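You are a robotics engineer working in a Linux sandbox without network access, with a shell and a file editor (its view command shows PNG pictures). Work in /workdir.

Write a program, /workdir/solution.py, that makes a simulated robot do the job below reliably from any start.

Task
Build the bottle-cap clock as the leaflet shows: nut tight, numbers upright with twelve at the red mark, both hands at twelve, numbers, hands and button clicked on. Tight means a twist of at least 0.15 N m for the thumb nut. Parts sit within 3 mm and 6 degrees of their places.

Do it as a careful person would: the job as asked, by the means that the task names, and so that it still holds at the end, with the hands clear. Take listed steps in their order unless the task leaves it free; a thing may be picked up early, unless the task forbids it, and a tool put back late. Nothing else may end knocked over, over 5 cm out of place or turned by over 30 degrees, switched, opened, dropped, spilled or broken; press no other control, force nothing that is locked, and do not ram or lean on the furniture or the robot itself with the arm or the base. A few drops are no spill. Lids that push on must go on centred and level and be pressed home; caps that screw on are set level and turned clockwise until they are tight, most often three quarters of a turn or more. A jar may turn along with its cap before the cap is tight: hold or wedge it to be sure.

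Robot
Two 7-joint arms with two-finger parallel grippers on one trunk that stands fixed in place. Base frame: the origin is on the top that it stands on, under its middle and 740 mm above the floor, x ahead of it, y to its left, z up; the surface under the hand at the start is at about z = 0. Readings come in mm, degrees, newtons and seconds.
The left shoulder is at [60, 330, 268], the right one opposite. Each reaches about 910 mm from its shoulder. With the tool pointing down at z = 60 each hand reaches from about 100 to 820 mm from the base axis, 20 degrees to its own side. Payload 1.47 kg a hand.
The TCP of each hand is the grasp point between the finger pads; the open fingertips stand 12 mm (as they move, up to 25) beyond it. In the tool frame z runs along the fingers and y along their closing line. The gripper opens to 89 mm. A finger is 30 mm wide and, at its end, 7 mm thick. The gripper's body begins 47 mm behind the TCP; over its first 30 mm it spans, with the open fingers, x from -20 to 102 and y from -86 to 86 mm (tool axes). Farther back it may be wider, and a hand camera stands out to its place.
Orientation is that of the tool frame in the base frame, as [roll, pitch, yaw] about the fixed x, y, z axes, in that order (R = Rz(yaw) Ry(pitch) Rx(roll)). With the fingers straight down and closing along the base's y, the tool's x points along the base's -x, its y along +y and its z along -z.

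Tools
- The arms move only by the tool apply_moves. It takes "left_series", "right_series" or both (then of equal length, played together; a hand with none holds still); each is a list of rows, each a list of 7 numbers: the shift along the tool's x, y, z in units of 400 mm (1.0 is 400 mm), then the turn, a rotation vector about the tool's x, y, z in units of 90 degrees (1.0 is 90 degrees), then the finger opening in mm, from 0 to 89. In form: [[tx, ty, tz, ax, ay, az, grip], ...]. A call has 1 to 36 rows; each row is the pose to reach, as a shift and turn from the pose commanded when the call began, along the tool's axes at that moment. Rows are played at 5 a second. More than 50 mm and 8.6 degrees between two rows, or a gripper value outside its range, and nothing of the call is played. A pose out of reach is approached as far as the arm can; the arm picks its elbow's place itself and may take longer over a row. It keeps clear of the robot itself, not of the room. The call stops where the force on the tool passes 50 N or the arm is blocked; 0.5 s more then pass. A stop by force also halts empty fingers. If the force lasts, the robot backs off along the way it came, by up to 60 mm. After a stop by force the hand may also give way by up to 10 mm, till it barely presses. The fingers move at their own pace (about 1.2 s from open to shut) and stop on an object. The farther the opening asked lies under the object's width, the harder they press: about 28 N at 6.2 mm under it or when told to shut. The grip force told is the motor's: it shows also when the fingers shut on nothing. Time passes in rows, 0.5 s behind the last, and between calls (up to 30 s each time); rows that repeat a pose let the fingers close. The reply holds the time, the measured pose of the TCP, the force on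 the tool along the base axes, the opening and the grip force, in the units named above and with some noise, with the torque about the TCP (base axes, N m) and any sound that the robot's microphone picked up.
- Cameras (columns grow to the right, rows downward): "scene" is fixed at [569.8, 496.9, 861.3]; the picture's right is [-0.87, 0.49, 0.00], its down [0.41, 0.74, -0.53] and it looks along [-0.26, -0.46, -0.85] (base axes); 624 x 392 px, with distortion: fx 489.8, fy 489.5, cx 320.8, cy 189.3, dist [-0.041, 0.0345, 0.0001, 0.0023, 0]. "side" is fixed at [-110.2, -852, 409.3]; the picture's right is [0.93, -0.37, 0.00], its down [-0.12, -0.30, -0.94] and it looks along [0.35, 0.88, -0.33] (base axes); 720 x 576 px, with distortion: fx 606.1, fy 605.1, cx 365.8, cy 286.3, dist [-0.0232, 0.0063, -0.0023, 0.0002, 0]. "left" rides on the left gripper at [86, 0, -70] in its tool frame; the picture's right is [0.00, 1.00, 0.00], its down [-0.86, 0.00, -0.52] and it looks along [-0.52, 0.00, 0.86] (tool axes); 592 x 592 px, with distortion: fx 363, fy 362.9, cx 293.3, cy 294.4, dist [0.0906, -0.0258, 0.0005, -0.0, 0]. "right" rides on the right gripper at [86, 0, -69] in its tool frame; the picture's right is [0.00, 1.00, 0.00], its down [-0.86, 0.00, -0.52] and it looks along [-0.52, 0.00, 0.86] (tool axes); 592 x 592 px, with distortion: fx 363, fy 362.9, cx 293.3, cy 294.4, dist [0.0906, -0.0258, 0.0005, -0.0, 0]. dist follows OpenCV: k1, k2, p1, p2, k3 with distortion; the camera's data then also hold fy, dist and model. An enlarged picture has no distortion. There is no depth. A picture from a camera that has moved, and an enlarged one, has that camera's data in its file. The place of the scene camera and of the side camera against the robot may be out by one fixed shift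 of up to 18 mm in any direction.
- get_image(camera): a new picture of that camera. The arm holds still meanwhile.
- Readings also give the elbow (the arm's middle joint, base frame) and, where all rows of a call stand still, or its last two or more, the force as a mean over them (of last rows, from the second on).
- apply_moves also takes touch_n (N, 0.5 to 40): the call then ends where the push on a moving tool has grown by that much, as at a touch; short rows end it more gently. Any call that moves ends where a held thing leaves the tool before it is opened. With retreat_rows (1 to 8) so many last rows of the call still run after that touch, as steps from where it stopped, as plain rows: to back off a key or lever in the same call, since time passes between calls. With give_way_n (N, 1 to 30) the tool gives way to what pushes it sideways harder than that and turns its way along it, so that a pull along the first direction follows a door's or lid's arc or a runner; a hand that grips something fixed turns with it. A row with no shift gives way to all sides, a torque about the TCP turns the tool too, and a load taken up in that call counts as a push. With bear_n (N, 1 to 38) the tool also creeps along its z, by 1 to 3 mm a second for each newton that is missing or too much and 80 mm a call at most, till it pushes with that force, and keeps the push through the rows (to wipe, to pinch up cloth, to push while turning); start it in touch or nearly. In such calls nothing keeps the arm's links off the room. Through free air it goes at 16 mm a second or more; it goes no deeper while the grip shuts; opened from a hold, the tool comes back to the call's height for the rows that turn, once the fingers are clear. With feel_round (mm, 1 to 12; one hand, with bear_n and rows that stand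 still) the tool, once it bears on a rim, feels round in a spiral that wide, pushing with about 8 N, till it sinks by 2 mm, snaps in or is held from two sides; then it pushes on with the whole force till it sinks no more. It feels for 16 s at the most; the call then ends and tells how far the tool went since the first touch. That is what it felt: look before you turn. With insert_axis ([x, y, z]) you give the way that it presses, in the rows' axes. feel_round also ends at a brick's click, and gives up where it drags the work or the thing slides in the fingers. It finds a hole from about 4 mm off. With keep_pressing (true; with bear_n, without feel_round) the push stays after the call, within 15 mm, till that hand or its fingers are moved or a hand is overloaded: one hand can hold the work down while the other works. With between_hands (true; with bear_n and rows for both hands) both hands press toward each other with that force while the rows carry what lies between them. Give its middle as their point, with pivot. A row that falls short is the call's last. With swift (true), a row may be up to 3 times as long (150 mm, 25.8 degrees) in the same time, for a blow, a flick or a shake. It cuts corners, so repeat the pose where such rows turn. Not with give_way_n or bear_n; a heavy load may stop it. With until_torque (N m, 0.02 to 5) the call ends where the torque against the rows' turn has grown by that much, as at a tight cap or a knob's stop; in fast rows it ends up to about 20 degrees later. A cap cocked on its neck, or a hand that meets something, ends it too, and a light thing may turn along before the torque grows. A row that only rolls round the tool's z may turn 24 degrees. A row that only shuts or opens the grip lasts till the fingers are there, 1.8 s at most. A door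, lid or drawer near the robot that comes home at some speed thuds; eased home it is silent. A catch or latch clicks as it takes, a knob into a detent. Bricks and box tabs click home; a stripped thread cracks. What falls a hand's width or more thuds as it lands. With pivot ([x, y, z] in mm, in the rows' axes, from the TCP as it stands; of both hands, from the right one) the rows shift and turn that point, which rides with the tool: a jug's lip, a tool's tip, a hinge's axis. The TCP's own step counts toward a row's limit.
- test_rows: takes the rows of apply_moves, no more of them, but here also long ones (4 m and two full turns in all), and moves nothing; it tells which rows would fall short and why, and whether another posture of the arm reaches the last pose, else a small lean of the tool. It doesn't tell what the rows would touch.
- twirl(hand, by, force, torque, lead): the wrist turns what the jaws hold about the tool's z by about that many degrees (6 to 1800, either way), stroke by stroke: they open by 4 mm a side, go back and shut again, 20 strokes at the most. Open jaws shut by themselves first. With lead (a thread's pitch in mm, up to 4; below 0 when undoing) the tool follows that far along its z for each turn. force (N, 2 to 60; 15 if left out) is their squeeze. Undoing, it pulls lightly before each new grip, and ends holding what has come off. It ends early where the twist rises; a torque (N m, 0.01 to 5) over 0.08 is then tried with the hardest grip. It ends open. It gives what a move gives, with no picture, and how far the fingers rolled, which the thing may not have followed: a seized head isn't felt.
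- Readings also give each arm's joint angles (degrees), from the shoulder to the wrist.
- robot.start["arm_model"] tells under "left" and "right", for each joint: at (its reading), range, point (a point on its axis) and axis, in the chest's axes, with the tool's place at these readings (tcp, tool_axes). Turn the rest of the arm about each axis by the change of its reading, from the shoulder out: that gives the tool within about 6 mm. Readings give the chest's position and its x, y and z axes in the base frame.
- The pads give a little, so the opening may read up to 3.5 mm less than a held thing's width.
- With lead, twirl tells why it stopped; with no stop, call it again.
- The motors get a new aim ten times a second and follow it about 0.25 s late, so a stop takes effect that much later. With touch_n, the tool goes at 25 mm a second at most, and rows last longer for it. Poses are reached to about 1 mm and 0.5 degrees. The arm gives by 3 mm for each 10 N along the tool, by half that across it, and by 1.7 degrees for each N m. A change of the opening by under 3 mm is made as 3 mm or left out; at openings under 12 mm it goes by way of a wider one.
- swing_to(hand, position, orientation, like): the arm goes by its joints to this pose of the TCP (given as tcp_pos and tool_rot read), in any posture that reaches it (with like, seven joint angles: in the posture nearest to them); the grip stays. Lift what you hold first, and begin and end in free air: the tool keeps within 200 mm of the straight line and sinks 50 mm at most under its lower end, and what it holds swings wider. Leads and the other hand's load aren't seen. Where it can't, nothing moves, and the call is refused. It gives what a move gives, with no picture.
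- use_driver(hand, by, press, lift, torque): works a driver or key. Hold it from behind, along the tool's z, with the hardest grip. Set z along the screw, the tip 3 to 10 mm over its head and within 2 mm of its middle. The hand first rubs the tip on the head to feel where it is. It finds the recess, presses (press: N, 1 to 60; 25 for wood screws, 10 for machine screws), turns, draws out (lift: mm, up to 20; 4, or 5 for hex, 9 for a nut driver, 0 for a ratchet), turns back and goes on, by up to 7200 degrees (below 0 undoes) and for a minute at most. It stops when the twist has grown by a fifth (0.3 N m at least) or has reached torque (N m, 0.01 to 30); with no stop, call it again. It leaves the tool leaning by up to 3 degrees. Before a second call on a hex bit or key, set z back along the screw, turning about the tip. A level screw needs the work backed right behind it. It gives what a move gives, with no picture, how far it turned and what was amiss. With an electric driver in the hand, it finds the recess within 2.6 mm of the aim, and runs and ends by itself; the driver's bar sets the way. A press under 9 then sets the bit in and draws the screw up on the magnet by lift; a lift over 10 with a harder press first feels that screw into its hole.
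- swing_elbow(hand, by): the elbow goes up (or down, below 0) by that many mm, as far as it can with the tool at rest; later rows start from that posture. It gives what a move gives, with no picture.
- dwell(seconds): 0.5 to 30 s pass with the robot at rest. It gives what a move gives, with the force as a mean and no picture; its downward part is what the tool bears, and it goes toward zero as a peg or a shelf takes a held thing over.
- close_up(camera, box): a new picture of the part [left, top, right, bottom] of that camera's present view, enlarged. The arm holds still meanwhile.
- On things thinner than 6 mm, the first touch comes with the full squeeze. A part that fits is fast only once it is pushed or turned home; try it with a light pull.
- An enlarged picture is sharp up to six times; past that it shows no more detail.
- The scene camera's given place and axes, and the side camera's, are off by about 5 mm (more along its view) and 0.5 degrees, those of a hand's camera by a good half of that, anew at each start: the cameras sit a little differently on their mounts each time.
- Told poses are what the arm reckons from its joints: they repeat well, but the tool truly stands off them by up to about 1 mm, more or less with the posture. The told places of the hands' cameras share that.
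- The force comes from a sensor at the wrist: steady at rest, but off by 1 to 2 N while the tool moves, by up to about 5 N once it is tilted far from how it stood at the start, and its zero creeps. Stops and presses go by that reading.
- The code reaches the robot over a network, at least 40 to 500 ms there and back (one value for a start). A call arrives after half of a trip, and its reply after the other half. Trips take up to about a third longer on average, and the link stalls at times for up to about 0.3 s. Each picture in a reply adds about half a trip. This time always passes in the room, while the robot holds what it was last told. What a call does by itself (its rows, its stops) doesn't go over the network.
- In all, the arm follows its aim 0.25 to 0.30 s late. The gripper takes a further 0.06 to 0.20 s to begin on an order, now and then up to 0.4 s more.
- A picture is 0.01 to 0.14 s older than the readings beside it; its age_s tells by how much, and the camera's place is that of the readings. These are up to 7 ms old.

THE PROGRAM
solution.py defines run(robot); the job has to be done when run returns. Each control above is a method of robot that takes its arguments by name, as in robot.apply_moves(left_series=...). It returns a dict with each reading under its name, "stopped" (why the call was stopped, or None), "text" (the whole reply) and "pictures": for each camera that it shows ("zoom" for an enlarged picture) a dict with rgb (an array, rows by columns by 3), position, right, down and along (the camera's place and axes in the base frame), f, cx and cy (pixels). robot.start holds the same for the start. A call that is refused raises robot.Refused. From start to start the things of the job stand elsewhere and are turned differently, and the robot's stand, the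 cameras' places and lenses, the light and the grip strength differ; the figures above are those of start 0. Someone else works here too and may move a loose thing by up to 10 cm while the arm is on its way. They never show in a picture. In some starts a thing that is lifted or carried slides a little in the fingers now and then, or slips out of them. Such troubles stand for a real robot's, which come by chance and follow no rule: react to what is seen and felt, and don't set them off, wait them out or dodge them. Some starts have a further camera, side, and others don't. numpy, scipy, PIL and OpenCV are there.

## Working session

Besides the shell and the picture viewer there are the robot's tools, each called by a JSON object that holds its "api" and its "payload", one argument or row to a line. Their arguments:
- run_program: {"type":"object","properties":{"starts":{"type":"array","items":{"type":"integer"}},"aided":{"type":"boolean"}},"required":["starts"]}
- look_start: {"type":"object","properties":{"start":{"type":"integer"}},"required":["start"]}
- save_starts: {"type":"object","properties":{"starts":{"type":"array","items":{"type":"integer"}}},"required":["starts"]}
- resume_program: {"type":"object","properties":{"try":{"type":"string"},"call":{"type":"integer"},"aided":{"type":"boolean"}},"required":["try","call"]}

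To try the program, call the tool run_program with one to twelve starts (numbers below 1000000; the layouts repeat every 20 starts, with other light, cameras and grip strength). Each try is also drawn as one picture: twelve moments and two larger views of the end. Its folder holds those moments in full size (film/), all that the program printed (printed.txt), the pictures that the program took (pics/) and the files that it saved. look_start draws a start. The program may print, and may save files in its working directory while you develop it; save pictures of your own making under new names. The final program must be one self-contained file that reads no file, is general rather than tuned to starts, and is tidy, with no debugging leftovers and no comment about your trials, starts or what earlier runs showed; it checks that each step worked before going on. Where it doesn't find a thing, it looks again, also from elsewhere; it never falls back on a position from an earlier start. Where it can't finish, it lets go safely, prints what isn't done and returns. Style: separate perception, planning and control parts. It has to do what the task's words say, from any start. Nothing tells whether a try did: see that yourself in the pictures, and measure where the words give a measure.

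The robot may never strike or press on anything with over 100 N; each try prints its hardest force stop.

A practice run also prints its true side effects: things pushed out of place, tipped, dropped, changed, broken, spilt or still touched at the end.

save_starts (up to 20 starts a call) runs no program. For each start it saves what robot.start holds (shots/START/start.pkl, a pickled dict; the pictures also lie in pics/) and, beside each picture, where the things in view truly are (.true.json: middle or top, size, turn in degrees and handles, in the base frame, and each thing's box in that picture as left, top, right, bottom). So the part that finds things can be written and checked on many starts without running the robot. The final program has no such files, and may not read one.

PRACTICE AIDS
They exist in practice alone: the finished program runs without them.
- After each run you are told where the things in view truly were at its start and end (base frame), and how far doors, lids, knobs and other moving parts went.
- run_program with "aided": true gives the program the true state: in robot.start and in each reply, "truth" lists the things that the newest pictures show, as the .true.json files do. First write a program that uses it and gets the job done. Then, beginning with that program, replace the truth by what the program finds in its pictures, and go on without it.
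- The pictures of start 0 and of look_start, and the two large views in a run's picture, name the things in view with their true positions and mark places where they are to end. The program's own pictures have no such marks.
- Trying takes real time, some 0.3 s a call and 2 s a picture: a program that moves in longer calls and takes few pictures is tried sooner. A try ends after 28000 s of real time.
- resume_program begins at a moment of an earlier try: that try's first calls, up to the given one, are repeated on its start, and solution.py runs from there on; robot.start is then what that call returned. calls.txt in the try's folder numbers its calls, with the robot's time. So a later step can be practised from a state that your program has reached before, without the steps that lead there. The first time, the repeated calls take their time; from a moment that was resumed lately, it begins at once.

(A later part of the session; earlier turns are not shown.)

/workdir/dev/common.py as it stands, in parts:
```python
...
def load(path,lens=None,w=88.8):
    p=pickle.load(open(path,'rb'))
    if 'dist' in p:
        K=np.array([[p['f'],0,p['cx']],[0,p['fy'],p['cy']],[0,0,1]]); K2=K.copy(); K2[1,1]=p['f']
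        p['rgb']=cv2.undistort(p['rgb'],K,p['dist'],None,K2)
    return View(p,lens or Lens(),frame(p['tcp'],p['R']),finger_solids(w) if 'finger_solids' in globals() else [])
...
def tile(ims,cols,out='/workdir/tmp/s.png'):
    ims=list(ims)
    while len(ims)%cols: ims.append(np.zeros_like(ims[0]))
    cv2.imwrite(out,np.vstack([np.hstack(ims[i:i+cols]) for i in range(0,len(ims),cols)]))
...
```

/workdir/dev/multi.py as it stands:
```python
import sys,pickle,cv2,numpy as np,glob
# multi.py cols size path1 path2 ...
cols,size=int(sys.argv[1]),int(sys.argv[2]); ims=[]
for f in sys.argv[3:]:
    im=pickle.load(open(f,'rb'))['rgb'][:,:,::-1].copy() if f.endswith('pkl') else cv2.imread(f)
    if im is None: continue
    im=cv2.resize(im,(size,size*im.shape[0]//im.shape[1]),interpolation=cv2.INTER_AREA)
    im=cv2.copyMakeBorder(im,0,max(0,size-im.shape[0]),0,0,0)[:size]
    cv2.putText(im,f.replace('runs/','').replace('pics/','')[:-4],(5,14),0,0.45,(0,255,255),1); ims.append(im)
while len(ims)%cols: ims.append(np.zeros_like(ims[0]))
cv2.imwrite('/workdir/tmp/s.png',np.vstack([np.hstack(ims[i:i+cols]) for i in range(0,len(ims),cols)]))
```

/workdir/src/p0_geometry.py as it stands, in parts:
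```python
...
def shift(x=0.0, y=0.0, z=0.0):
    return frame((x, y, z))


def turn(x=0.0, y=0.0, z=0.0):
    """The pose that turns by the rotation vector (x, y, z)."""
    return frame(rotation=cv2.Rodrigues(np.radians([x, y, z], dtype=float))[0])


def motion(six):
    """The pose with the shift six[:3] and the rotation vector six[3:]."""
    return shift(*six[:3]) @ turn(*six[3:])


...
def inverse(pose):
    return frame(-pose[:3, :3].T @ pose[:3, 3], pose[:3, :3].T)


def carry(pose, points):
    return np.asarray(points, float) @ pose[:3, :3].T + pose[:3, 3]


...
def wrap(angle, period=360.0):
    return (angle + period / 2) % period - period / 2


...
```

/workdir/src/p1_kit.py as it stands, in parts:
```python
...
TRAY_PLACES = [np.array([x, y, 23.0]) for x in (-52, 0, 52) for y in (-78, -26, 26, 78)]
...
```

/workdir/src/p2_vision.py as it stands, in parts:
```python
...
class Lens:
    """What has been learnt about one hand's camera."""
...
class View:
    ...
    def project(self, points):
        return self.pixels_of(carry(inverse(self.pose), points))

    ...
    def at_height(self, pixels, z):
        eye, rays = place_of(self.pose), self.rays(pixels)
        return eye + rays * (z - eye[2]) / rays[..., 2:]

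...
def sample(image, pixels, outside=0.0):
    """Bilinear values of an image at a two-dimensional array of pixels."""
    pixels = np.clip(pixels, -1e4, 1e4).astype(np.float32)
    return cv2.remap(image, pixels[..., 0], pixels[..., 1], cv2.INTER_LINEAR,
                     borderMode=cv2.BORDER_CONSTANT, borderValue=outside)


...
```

```bash
cd /workdir && grep -v '^  [rl] \|view' runs/016_start5/log.txt | cut -c1-230;  python3 dev/multi.py 4 400 runs/016_start5/v001.pkl runs/016_start5/o*.jpg
```

```text
   z 6.9 F [0.3, -0.2, 0.3] [0.2, -0.4, 6.9] [0.03, 0.03, 0.01] 
   z 5.8 F [0.3, -0.1, 0.3] [0.1, -0.4, 5.8] [0.01, 0.06, 0.01] 
   z 4.8 F [0.1, 0.0, 0.1] [0.3, -0.4, 4.8] [0.02, 0.05, 0.01] 
   z 3.8 F [0.2, -0.2, 0.2] [0.1, -0.4, 3.8] [0.02, 0.05, 0.01] 
   z 2.7 F [0.1, -0.1, 0.3] [0.3, -0.5, 2.7] [0.01, 0.03, 0.01] 
   z 1.6 F [0.2, 0.0, 0.4] [0.2, -0.4, 1.6] [-0.01, 0.03, 0.01] 
   z 0.8 F [0.4, -0.1, 0.2] [0.2, -0.4, 0.8] [0.02, 0.06, 0.0] 
   z -0.5 F [0.3, -0.2, 0.2] [0.3, -0.4, -0.5] [0.02, 0.05, 0.01] 
   z -0.9 F [-0.2, -0.1, 1.8] [0.3, -0.2, -0.9] [0.01, 0.04, 0.01] 
   z -1.0 F [-0.5, -0.5, 3.6] [0.4, -0.2, -1.0] [0.0, 0.06, 0.01] 
   z -0.9 F [-1.5, -1.5, 6.2] [0.5, -0.2, -0.9] [-0.02, 0.07, 0.01] 
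   z -0.9 F [-2.7, -2.2, 9.0] [0.5, -0.1, -0.9] [-0.07, 0.08, 0.01] 
   z -1.0 F [-3.7, -3.3, 11.8] [0.5, -0.1, -1.0] [-0.06, 0.11, 0.01] 
   z -1.0 F [-4.7, -4.2, 14.4] [0.4, 0.0, -1.0] [-0.09, 0.14, 0.01] 
fit pressed [344.92, -48.71, 46.73, -0.12, 0.68] d [-0.48, 0.88, 0.21, 0.01, 0.86, 0.16] agree 0.94
slid [-0.48, 0.88, 0.21, 0.01, 0.86, 0.16]
   up z -1.0 F 12.0
   up z -0.9 F 9.2
   up z -0.9 F 6.5
   up z -0.8 F 3.8
   up z 0.1 F 0.1
fit released [344.44, -48.83, 47.62, 0.34, 5.15] d [-0.48, -0.12, 0.88, -0.54, 4.46, 0.47] agree 0.93
fit above [344.22, -49.12, 47.65, 0.33, 5.66] d [-0.23, -0.29, 0.01, 0.11, 0.52, -0.01] agree 0.91
   z 9.7 F [0.5, -0.2, 0.2] [0.3, 0.1, 9.7] [0.02, 0.08, 0.01] 
   z 8.9 F [0.5, 0.0, 0.1] [0.1, 0.3, 8.9] [-0.01, 0.07, 0.0] 
   z 7.9 F [0.1, -0.1, 0.4] [0.5, -0.1, 7.9] [0.02, 0.02, 0.01] 
   z 7.7 F [0.6, -0.2, 2.5] [0.7, 0.1, 7.7] [0.03, 0.05, 0.01] 
   z 7.6 F [-0.5, -1.1, 5.8] [0.8, 0.2, 7.6] [-0.01, 0.08, 0.01] 
   z 7.6 F [-1.0, -0.4, 7.8] [0.8, 0.1, 7.6] [0.01, 0.09, 0.0] 
   z 7.5 F [-0.4, -1.6, 9.8] [0.8, 0.1, 7.5] [-0.04, 0.06, 0.01] 
   z 7.4 F [-1.3, -2.4, 12.4] [0.8, 0.1, 7.4] [-0.06, 0.08, 0.01] 
   z 7.3 F [-2.2, -3.2, 15.0] [0.8, 0.6, 7.3] [-0.07, 0.11, 0.01] 
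   z 6.5 F [-2.7, -3.7, 15.7] [0.6, 0.4, 6.5] [-0.12, 0.13, 0.01] SNAP
   z 6.5 F [-5.0, -3.6, 18.5] [0.6, 0.4, 6.5] [-0.15, 0.18, 0.0] 
   z 6.5 F [-5.9, -4.6, 21.1] [0.7, 0.5, 6.5] [-0.15, 0.2, 0.0] 
   z 6.5 F [-6.7, -5.2, 23.8] [0.7, 0.6, 6.5] [-0.2, 0.25, -0.01] 
   z 6.4 F [-7.9, -8.6, 27.5] [1.0, 0.0, 6.4] [-0.09, 0.23, 0.0] 
   z 6.4 F [-8.3, -10.4, 30.5] [1.0, 0.0, 6.4] [-0.15, 0.24, 0.02] 
fit pressed2 [344.05, -48.82, 47.66, 0.26, 7.04] d [-0.16, 0.3, -0.0, -3.62, 0.2, -0.05] agree 0.89
   up z 6.4 F 27.7
   up z 6.4 F 24.9
   up z 6.4 F 19.5
   up z 6.4 F 16.8
   up z 6.4 F 13.9
   up z 6.4 F 11.1
   up z 6.4 F 8.3
   up z 6.4 F 2.8
   up z 6.3 F 0.5
   up z 6.5 F -2.3
fit after [344.46, -49.58, 45.84, 1.05, 0.35] d [0.59, -0.63, -1.82, 3.61, -5.64, 0.57] agree 0.94
fit regrip [344.27, -49.03, 45.65, 0.98, 0.33] d [-0.19, 0.55, -0.19, 0.39, 0.07, -0.06] agree 0.94
turn -3.0 [0.02, 0.02, 0.1]
turn -5.9 [0.0, 0.02, 0.06]
turn -9.1 [-0.01, 0.03, 0.06]
turn -12.0 [-0.03, 0.01, 0.05]
fit turned [344.06, -49.01, 45.86, 1.06, 0.46] d [-0.21, -0.0, 0.2, 0.1, 0.09, 6.08] agree 0.87
pull 2.15 [0.3, -0.5, -2.4]
real 97.29
```

View /workdir/tmp/s.png

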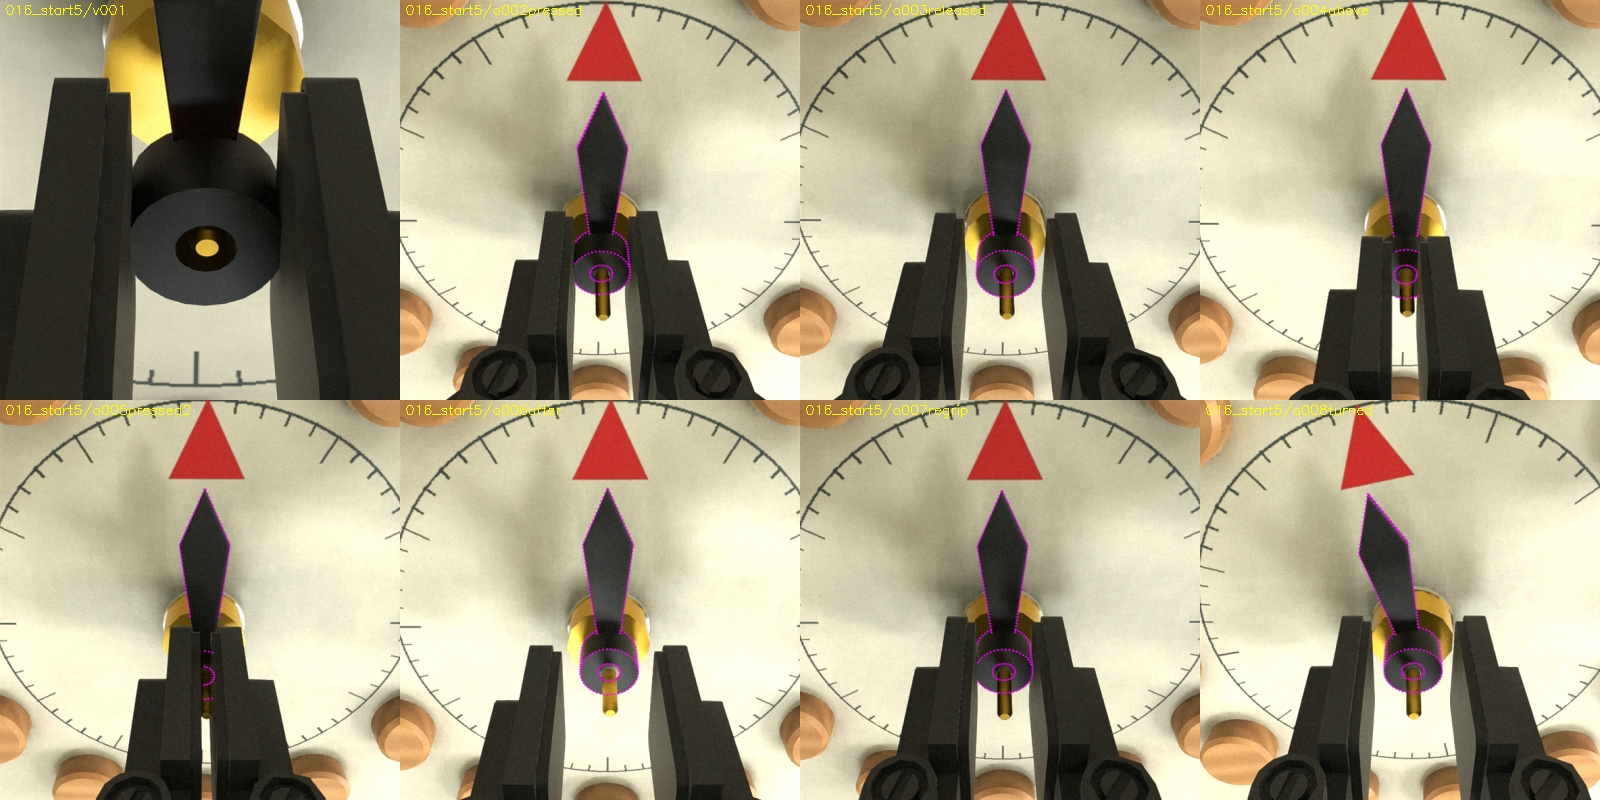

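```bash
cd /workdir
cat > dev/m9.py <<'EOF'
exec(open('/workdir/dev/common.py').read())
lens=Lens(motion([-2.12, 2.67, 6.13, 0.05, -0.07, 0.11]))
def V(n):
    f=f'/workdir/runs/013_start5/v{n:03d}.pkl'; return load(f,lens,pickle.load(open(f,'rb'))['w'])
def disc(v,c):
    g=v.smooth[...,2]; p=v.project(c+(0,8.5,0)).astype(int); hi=np.percentile(g[200:400,200:400],80)
    n,lab,st,_=cv2.connectedComponentsWithStats((g>0.78*hi).astype(np.uint8),connectivity=4)
    k=np.bincount(lab[220:400,200:400].ravel())[1:].argmax()+1
    return max(cv2.findContours((lab==k).astype(np.uint8),cv2.RETR_EXTERNAL,cv2.CHAIN_APPROX_NONE)[0],key=len)[:,0].astype(float)
def circ(P):
    A=np.c_[2*P[:,:2],np.ones(len(P))]; s=np.linalg.lstsq(A,(P[:,:2]**2).sum(1),rcond=None)[0]; return s[:2],np.sqrt(s[2]+s[:2]@s[:2])
for z in (28,29,30,31,32):
    print(z,[np.r_[circ(v.at_height(disc(v,np.array([309,-233.7,z])),z))] for v in (V(19),V(20))])
v=V(23)
for z in (43,44,45,46): print(z,np.r_[circ(v.at_height(disc(v,np.array([344,-131,z])),z))])
EOF
python3 dev/m9.py
```

```text
28 [array([ 308.76, -233.24,   10.81]), array([ 307.63, -234.26,   10.84])]
29 [array([ 308.72, -233.24,   10.75]), array([ 308.29, -233.95,   10.75])]
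30 [array([ 308.68, -233.24,   10.68]), array([ 308.95, -233.65,   10.66])]
31 [array([ 308.64, -233.24,   10.62]), array([ 309.61, -233.34,   10.57])]
32 [array([ 308.59, -233.24,   10.56]), array([ 310.27, -233.04,   10.48])]
43 [ 343.44 -131.91   10.74]
44 [ 343.99 -131.33   10.64]
45 [ 344.53 -130.75   10.54]
46 [ 345.08 -130.17   10.45]
```

```bash
cd /workdir && cat > dev/m10.py <<'EOF'
exec(open('/workdir/dev/m9.py').read().split('for z in (28')[0])
tr=shift(247.4,-305,0)@turn(z=-6.8); Z=29.7; k=0.04; N=700
digits=[4,11,2,7,1,5,12,9,8,6,10,3]; yaws=np.array([-67,-92,-122,-85,-89,-129,-79,-107,-62,-103,-73,-112])+90
R={}; prof=[]
for i,(d,yaw) in enumerate(zip(digits,yaws)):
    v=V(8+i); c=carry(tr,TRAY_PLACES[i]); c[2]=Z
    P=v.at_height(disc(v,c),Z); cc,r=circ(P)
    g=(np.arange(N)-(N-1)/2)*k
    # image: right = -y, up = +x
    X,Y=np.meshgrid(-g,-g,indexing='ij'); pts=carry(shift(*cc,Z)@turn(z=yaw),np.dstack([X,Y,0*X]))
    im=sample(v.smooth,v.project(pts)); R[d]=im
    print(d,cc,round(r,2),inverse(tr)[:2]@np.r_[cc,0,1])
    rr=np.hypot(X,Y); prof.append([im[...,2][(rr>a)&(rr<a+.1)].mean() for a in np.arange(10.2,13,.1)])
print(np.round(np.mean(prof,0)))
pickle.dump(R,open('/workdir/tmp/labels.pkl','wb'))
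ims=[]
for d in range(1,13):
    im=cv2.resize(R[d][...,::-1].astype(np.uint8),(350,350),interpolation=cv2.INTER_AREA); cv2.line(im,(175,0),(175,350),(255,0,255)); cv2.line(im,(0,175),(350,175),(255,0,255)); ims.append(im)
tile(ims,4)
EOF
python3 dev/m10.py
```

```text
4 [ 186.33 -375.75] 10.7 [-52.26 -77.48]
11 [ 192.84 -323.96] 10.74 [-51.93 -25.29]
2 [ 199.25 -272.45] 10.73 [-51.67  26.62]
7 [ 205.43 -220.49] 10.69 [-51.68  78.94]
1 [ 237.86 -381.83] 10.71 [ -0.38 -77.42]
5 [ 244.47 -330.1 ] 10.73 [  0.06 -25.27]
12 [ 250.59 -278.52] 10.69 [ 0.03 26.67]
9 [ 257.03 -227.05] 10.7 [ 0.33 78.54]
8 [ 289.52 -388.32] 10.75 [ 51.68 -77.75]
6 [ 295.99 -336.66] 10.7 [ 52.   -25.69]
10 [ 302.14 -284.79] 10.72 [51.96 26.55]
3 [ 308.69 -233.24] 10.7 [52.36 78.51]
[199. 199. 199. 198. 187. 149. 103.  83.  81.  81.  81.  81.  81.  81.  81.  81.  88. 119. 167. 194. 198. 189. 148. 100.  80.  78.  77.  75.  73.]
```

View /workdir/tmp/s.png

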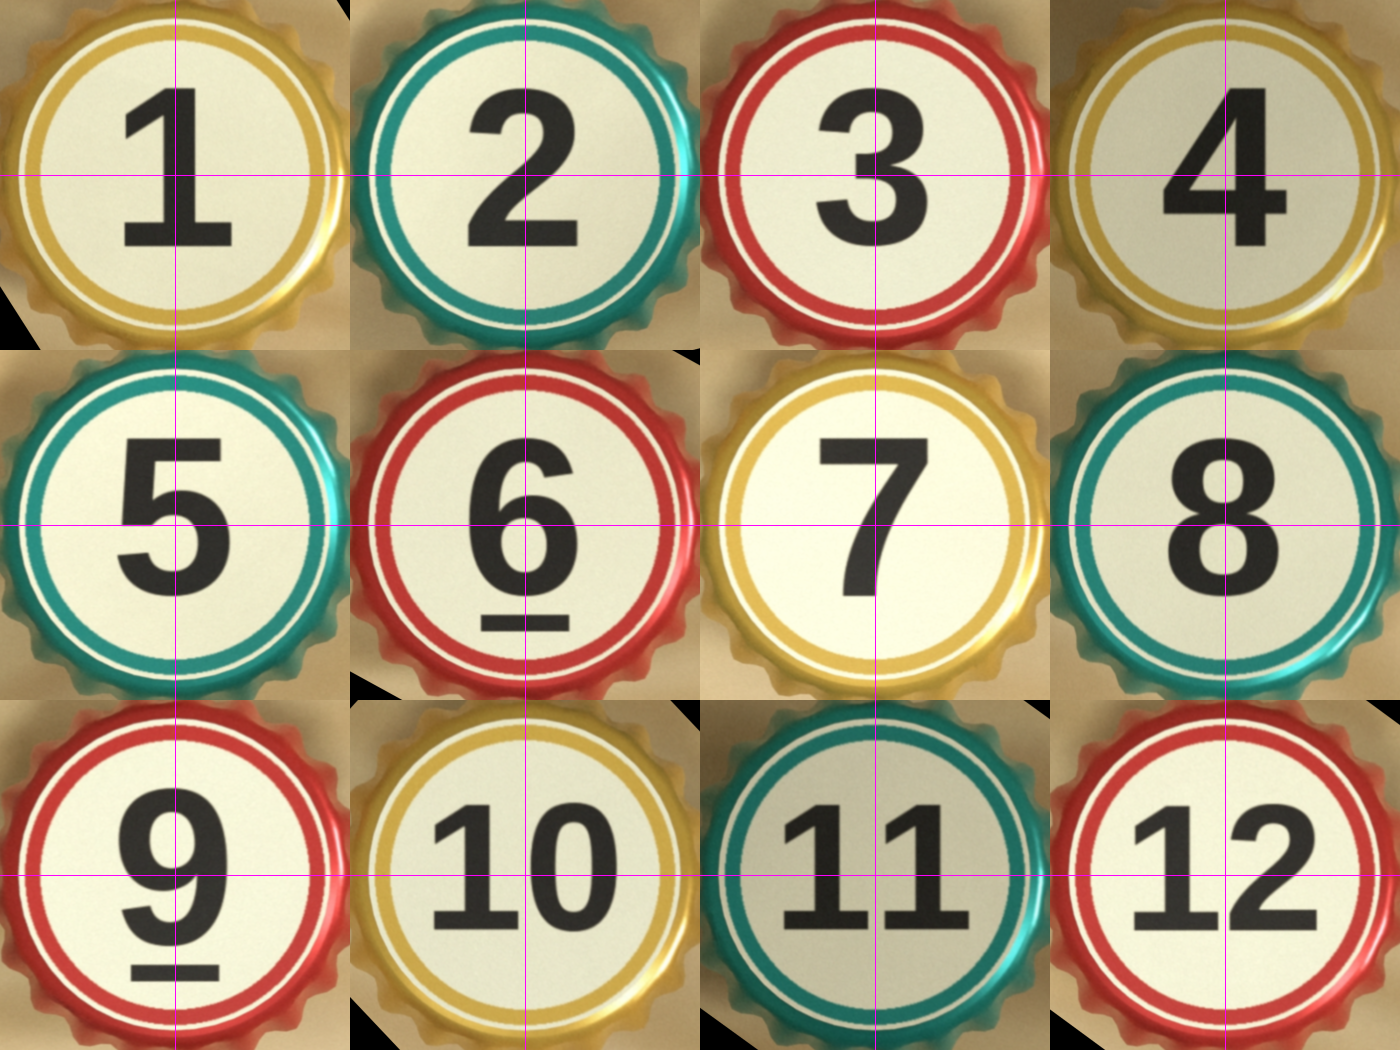

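```bash
cd /workdir && cat > dev/m11.py <<'EOF'
import pickle,cv2,numpy as np,textwrap
R=pickle.load(open('/workdir/tmp/labels.pkl','rb')); k=.04; N=700
g=(np.arange(N)-(N-1)/2)*k; rr=np.hypot(*np.meshgrid(g,g))
def cont(d):
    im=R[d][...,1]; ins=im[rr<10]; t=(np.percentile(ins,5)+np.percentile(ins,70))/2
    cs=[c for c in cv2.findContours(((im<t)&(rr<10.3)).astype(np.uint8),cv2.RETR_LIST,cv2.CHAIN_APPROX_NONE)[0] if len(c)>50]
    return [np.c_[(c[:,0,0]-349.5)*k,-(c[:,0,1]-349.5)*k] for c in cs]
bb=lambda c:np.r_[c.min(0),c.max(0)].round(2)
for d in (1,2,10,11,12,6,9): print(d,[bb(c).tolist() for c in cont(d)])
one=bb(cont(1)[0]); l=min(cont(11),key=lambda c:c[:,0].min()); r=max(cont(11),key=lambda c:c[:,0].min()); s=(bb(l)[3]-bb(l)[1])/(one[3]-one[1])
print(s,bb(l)-s*one,bb(r)-s*one)
off=(bb(r)-s*one).reshape(2,2).mean(0)
out={}
for d in range(10):
    cs=cont(d) if d else [(c-off)/s for c in cont(10) if c[:,0].min()>0]
    cs=[c for c in cs if c[:,1].max()>-6.5]
    cs.sort(key=lambda c:-len(c)); parts=[]
    for c in cs:
        p=cv2.approxPolyDP((c*1000).astype(np.int32),100,True)[:,0]/100
        parts.append(' '.join(f'{round(a)},{round(b)}' for a,b in p))
    out[d]=' / '.join(parts)
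txt='DIGITS = {\n'
for d in range(10):
    ls=textwrap.wrap(out[d],108)
    txt+=f'    "{d}": '+'\n         '.join('"'+l+(' "' if i<len(ls)-1 else '"') for i,l in enumerate(ls))+',\n'
txt+='}\n'; open('/workdir/tmp/digits.txt','w').write(txt); print(txt)
EOF
python3 dev/m11.py
```

```text
1 [[-4.02, -5.7, 4.5, 6.9]]
2 [[-4.5, -5.7, 4.18, 6.9]]
10 [[2.42, -2.98, 5.38, 4.22], [-7.26, -4.34, -0.58, 5.58], [0.46, -4.5, 7.3, 5.78]]
11 [[0.78, -4.34, 7.5, 5.58], [-7.26, -4.34, -0.58, 5.58]]
12 [[-7.22, -4.42, -0.58, 5.5], [0.38, -4.42, 7.3, 5.66]]
6 [[-3.5, -8.5, 3.5, -7.22], [-1.9, -3.78, 1.74, 0.58], [-4.42, -5.66, 4.14, 6.94]]
9 [[-3.5, -8.5, 3.5, -7.22], [-2.02, 0.5, 1.58, 5.06], [-4.46, -5.66, 4.14, 6.9]]
0.7873015873015872 [-4.09504762  0.14761905 -4.12285714  0.14761905] [3.94495238 0.14761905 3.95714286 0.14761905]
DIGITS = {
    "0": "-1,72 -19,68 -27,63 -34,55 -42,35 -44,2 -41,-26 -32,-45 -27,-51 -17,-56 -6,-59 4,-59 20,-54 28,-48 33,-40 "
         "38,-29 42,-15 43,18 39,39 36,48 30,58 18,68 / -4,52 3,52 11,47 15,39 18,23 18,-11 15,-27 10,-36 1,-40 -8,-38 "
         "-14,-32 -18,-21 -19,-7 -19,20 -17,39 -13,46 -9,50",
    "1": "-8,69 -39,48 -39,30 -12,47 -9,46 -9,-37 -11,-38 -39,-38 -40,-55 -37,-57 45,-57 44,-38 17,-38 16,-37 16,68",
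    "2": "-26,64 -32,59 -39,50 -43,39 -43,34 -20,33 -17,41 -13,47 -7,49 1,49 6,48 12,44 15,37 15,30 8,18 -22,-9 "
         "-38,-27 -45,-39 -45,-56 41,-57 41,-37 -15,-36 -11,-28 24,2 34,14 39,29 39,40 36,51 27,62 12,68 -10,69",
    "3": "-9,69 -20,67 -31,61 -40,51 -45,37 -21,34 -17,44 -13,48 -5,51 5,49 11,44 14,38 14,30 12,25 4,19 -15,16 -15,-2 "
         "3,-3 11,-7 17,-15 16,-27 13,-31 8,-35 -7,-37 -17,-32 -23,-20 -46,-22 -47,-24 -41,-39 -30,-50 -15,-56 5,-57 "
         "16,-55 27,-50 34,-44 39,-36 41,-26 41,-17 39,-8 29,2 14,8 26,13 33,20 38,30 38,41 36,49 32,56 23,64 9,69",
    "4": "5,69 -48,-11 -49,-29 -48,-31 7,-31 9,-33 9,-56 31,-57 33,-31 47,-31 49,-30 49,-13 33,-12 32,-11 32,68 / 8,44 "
         "8,-11 -27,-12 -28,-10",
    "5": "-38,69 -42,0 -19,0 -8,7 5,7 9,5 15,0 18,-7 19,-17 17,-25 14,-30 4,-37 -7,-37 -13,-35 -18,-31 -22,-23 -45,-24 "
         "-43,-35 -39,-42 -33,-48 -19,-55 -9,-57 4,-57 19,-53 27,-49 34,-42 41,-30 43,-19 43,-8 41,3 37,11 32,18 27,22 "
         "16,26 -2,27 -17,21 -16,50 -14,51 36,51 36,68",
    "6": "0,69 -11,68 -20,64 -28,59 -34,51 -39,41 -43,27 -44,-6 -40,-27 -31,-43 -24,-50 -16,-54 -5,-57 6,-57 15,-55 "
         "24,-51 33,-43 40,-28 41,-9 39,1 35,9 29,16 22,21 11,23 -3,23 -11,19 -19,12 -21,13 -20,27 -17,37 -13,43 -6,49 "
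         "-2,51 6,50 12,45 17,38 38,42 33,54 25,63 13,68 / -3,6 4,5 11,1 15,-4 17,-11 17,-21 14,-30 10,-35 3,-38 "
         "-4,-38 -11,-34 -16,-27 -19,-18 -19,-9 -15,-1 -10,4",
    "7": "-43,69 -43,49 18,48 -3,15 -14,-5 -21,-24 -24,-39 -25,-56 -1,-57 3,-29 10,-8 22,17 42,49 42,68",
    "8": "-16,68 -26,64 -32,60 -38,54 -42,44 -42,33 -39,23 -32,15 -22,9 -34,3 -41,-5 -45,-16 -44,-31 -38,-43 -27,-52 "
         "-9,-57 12,-56 23,-53 30,-48 36,-42 41,-33 43,-17 38,-4 31,3 19,9 29,15 37,24 39,33 39,43 33,56 27,62 21,65 "
         "5,69 / -11,-1 -5,1 4,0 10,-2 15,-7 17,-14 17,-25 15,-32 11,-37 3,-40 -5,-40 -13,-37 -17,-33 -20,-25 -20,-12 "
         "-16,-5 / -9,51 4,52 12,46 15,39 15,31 13,24 9,20 3,18 -6,18 -11,20 -15,24 -17,29 -17,41 -15,47",
    "9": "-9,69 -27,63 -34,58 -40,50 -45,33 -43,12 -38,2 -33,-4 -28,-8 -18,-12 -1,-12 8,-8 17,-1 17,-10 15,-23 10,-31 "
         "5,-36 -1,-38 -7,-38 -13,-36 -17,-32 -21,-25 -39,-27 -42,-29 -37,-42 -29,-51 -16,-56 1,-57 9,-55 19,-51 "
         "27,-44 32,-37 37,-25 40,-12 41,21 36,45 26,59 19,65 11,68 / -5,51 1,50 8,47 14,39 16,31 16,21 13,13 7,7 -1,5 "
         "-8,6 -13,9 -18,16 -20,23 -20,33 -17,43 -11,49",
}
```

```bash
cd /workdir && ls runs/004_start4 | head -30; python3 dev/multi.py 3 520 runs/004_start4/x_s[lmr].pkl runs/004_start6/x_s[lmr].pkl runs/004_start7/x_s[lmr].pkl
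```

```text
calls.txt
film
film.png
pics
printed.txt
solution.py
x_sl.pkl
x_sm.pkl
x_sr.pkl
x_strip0.pkl
x_strip1.pkl
x_tray.pkl
```

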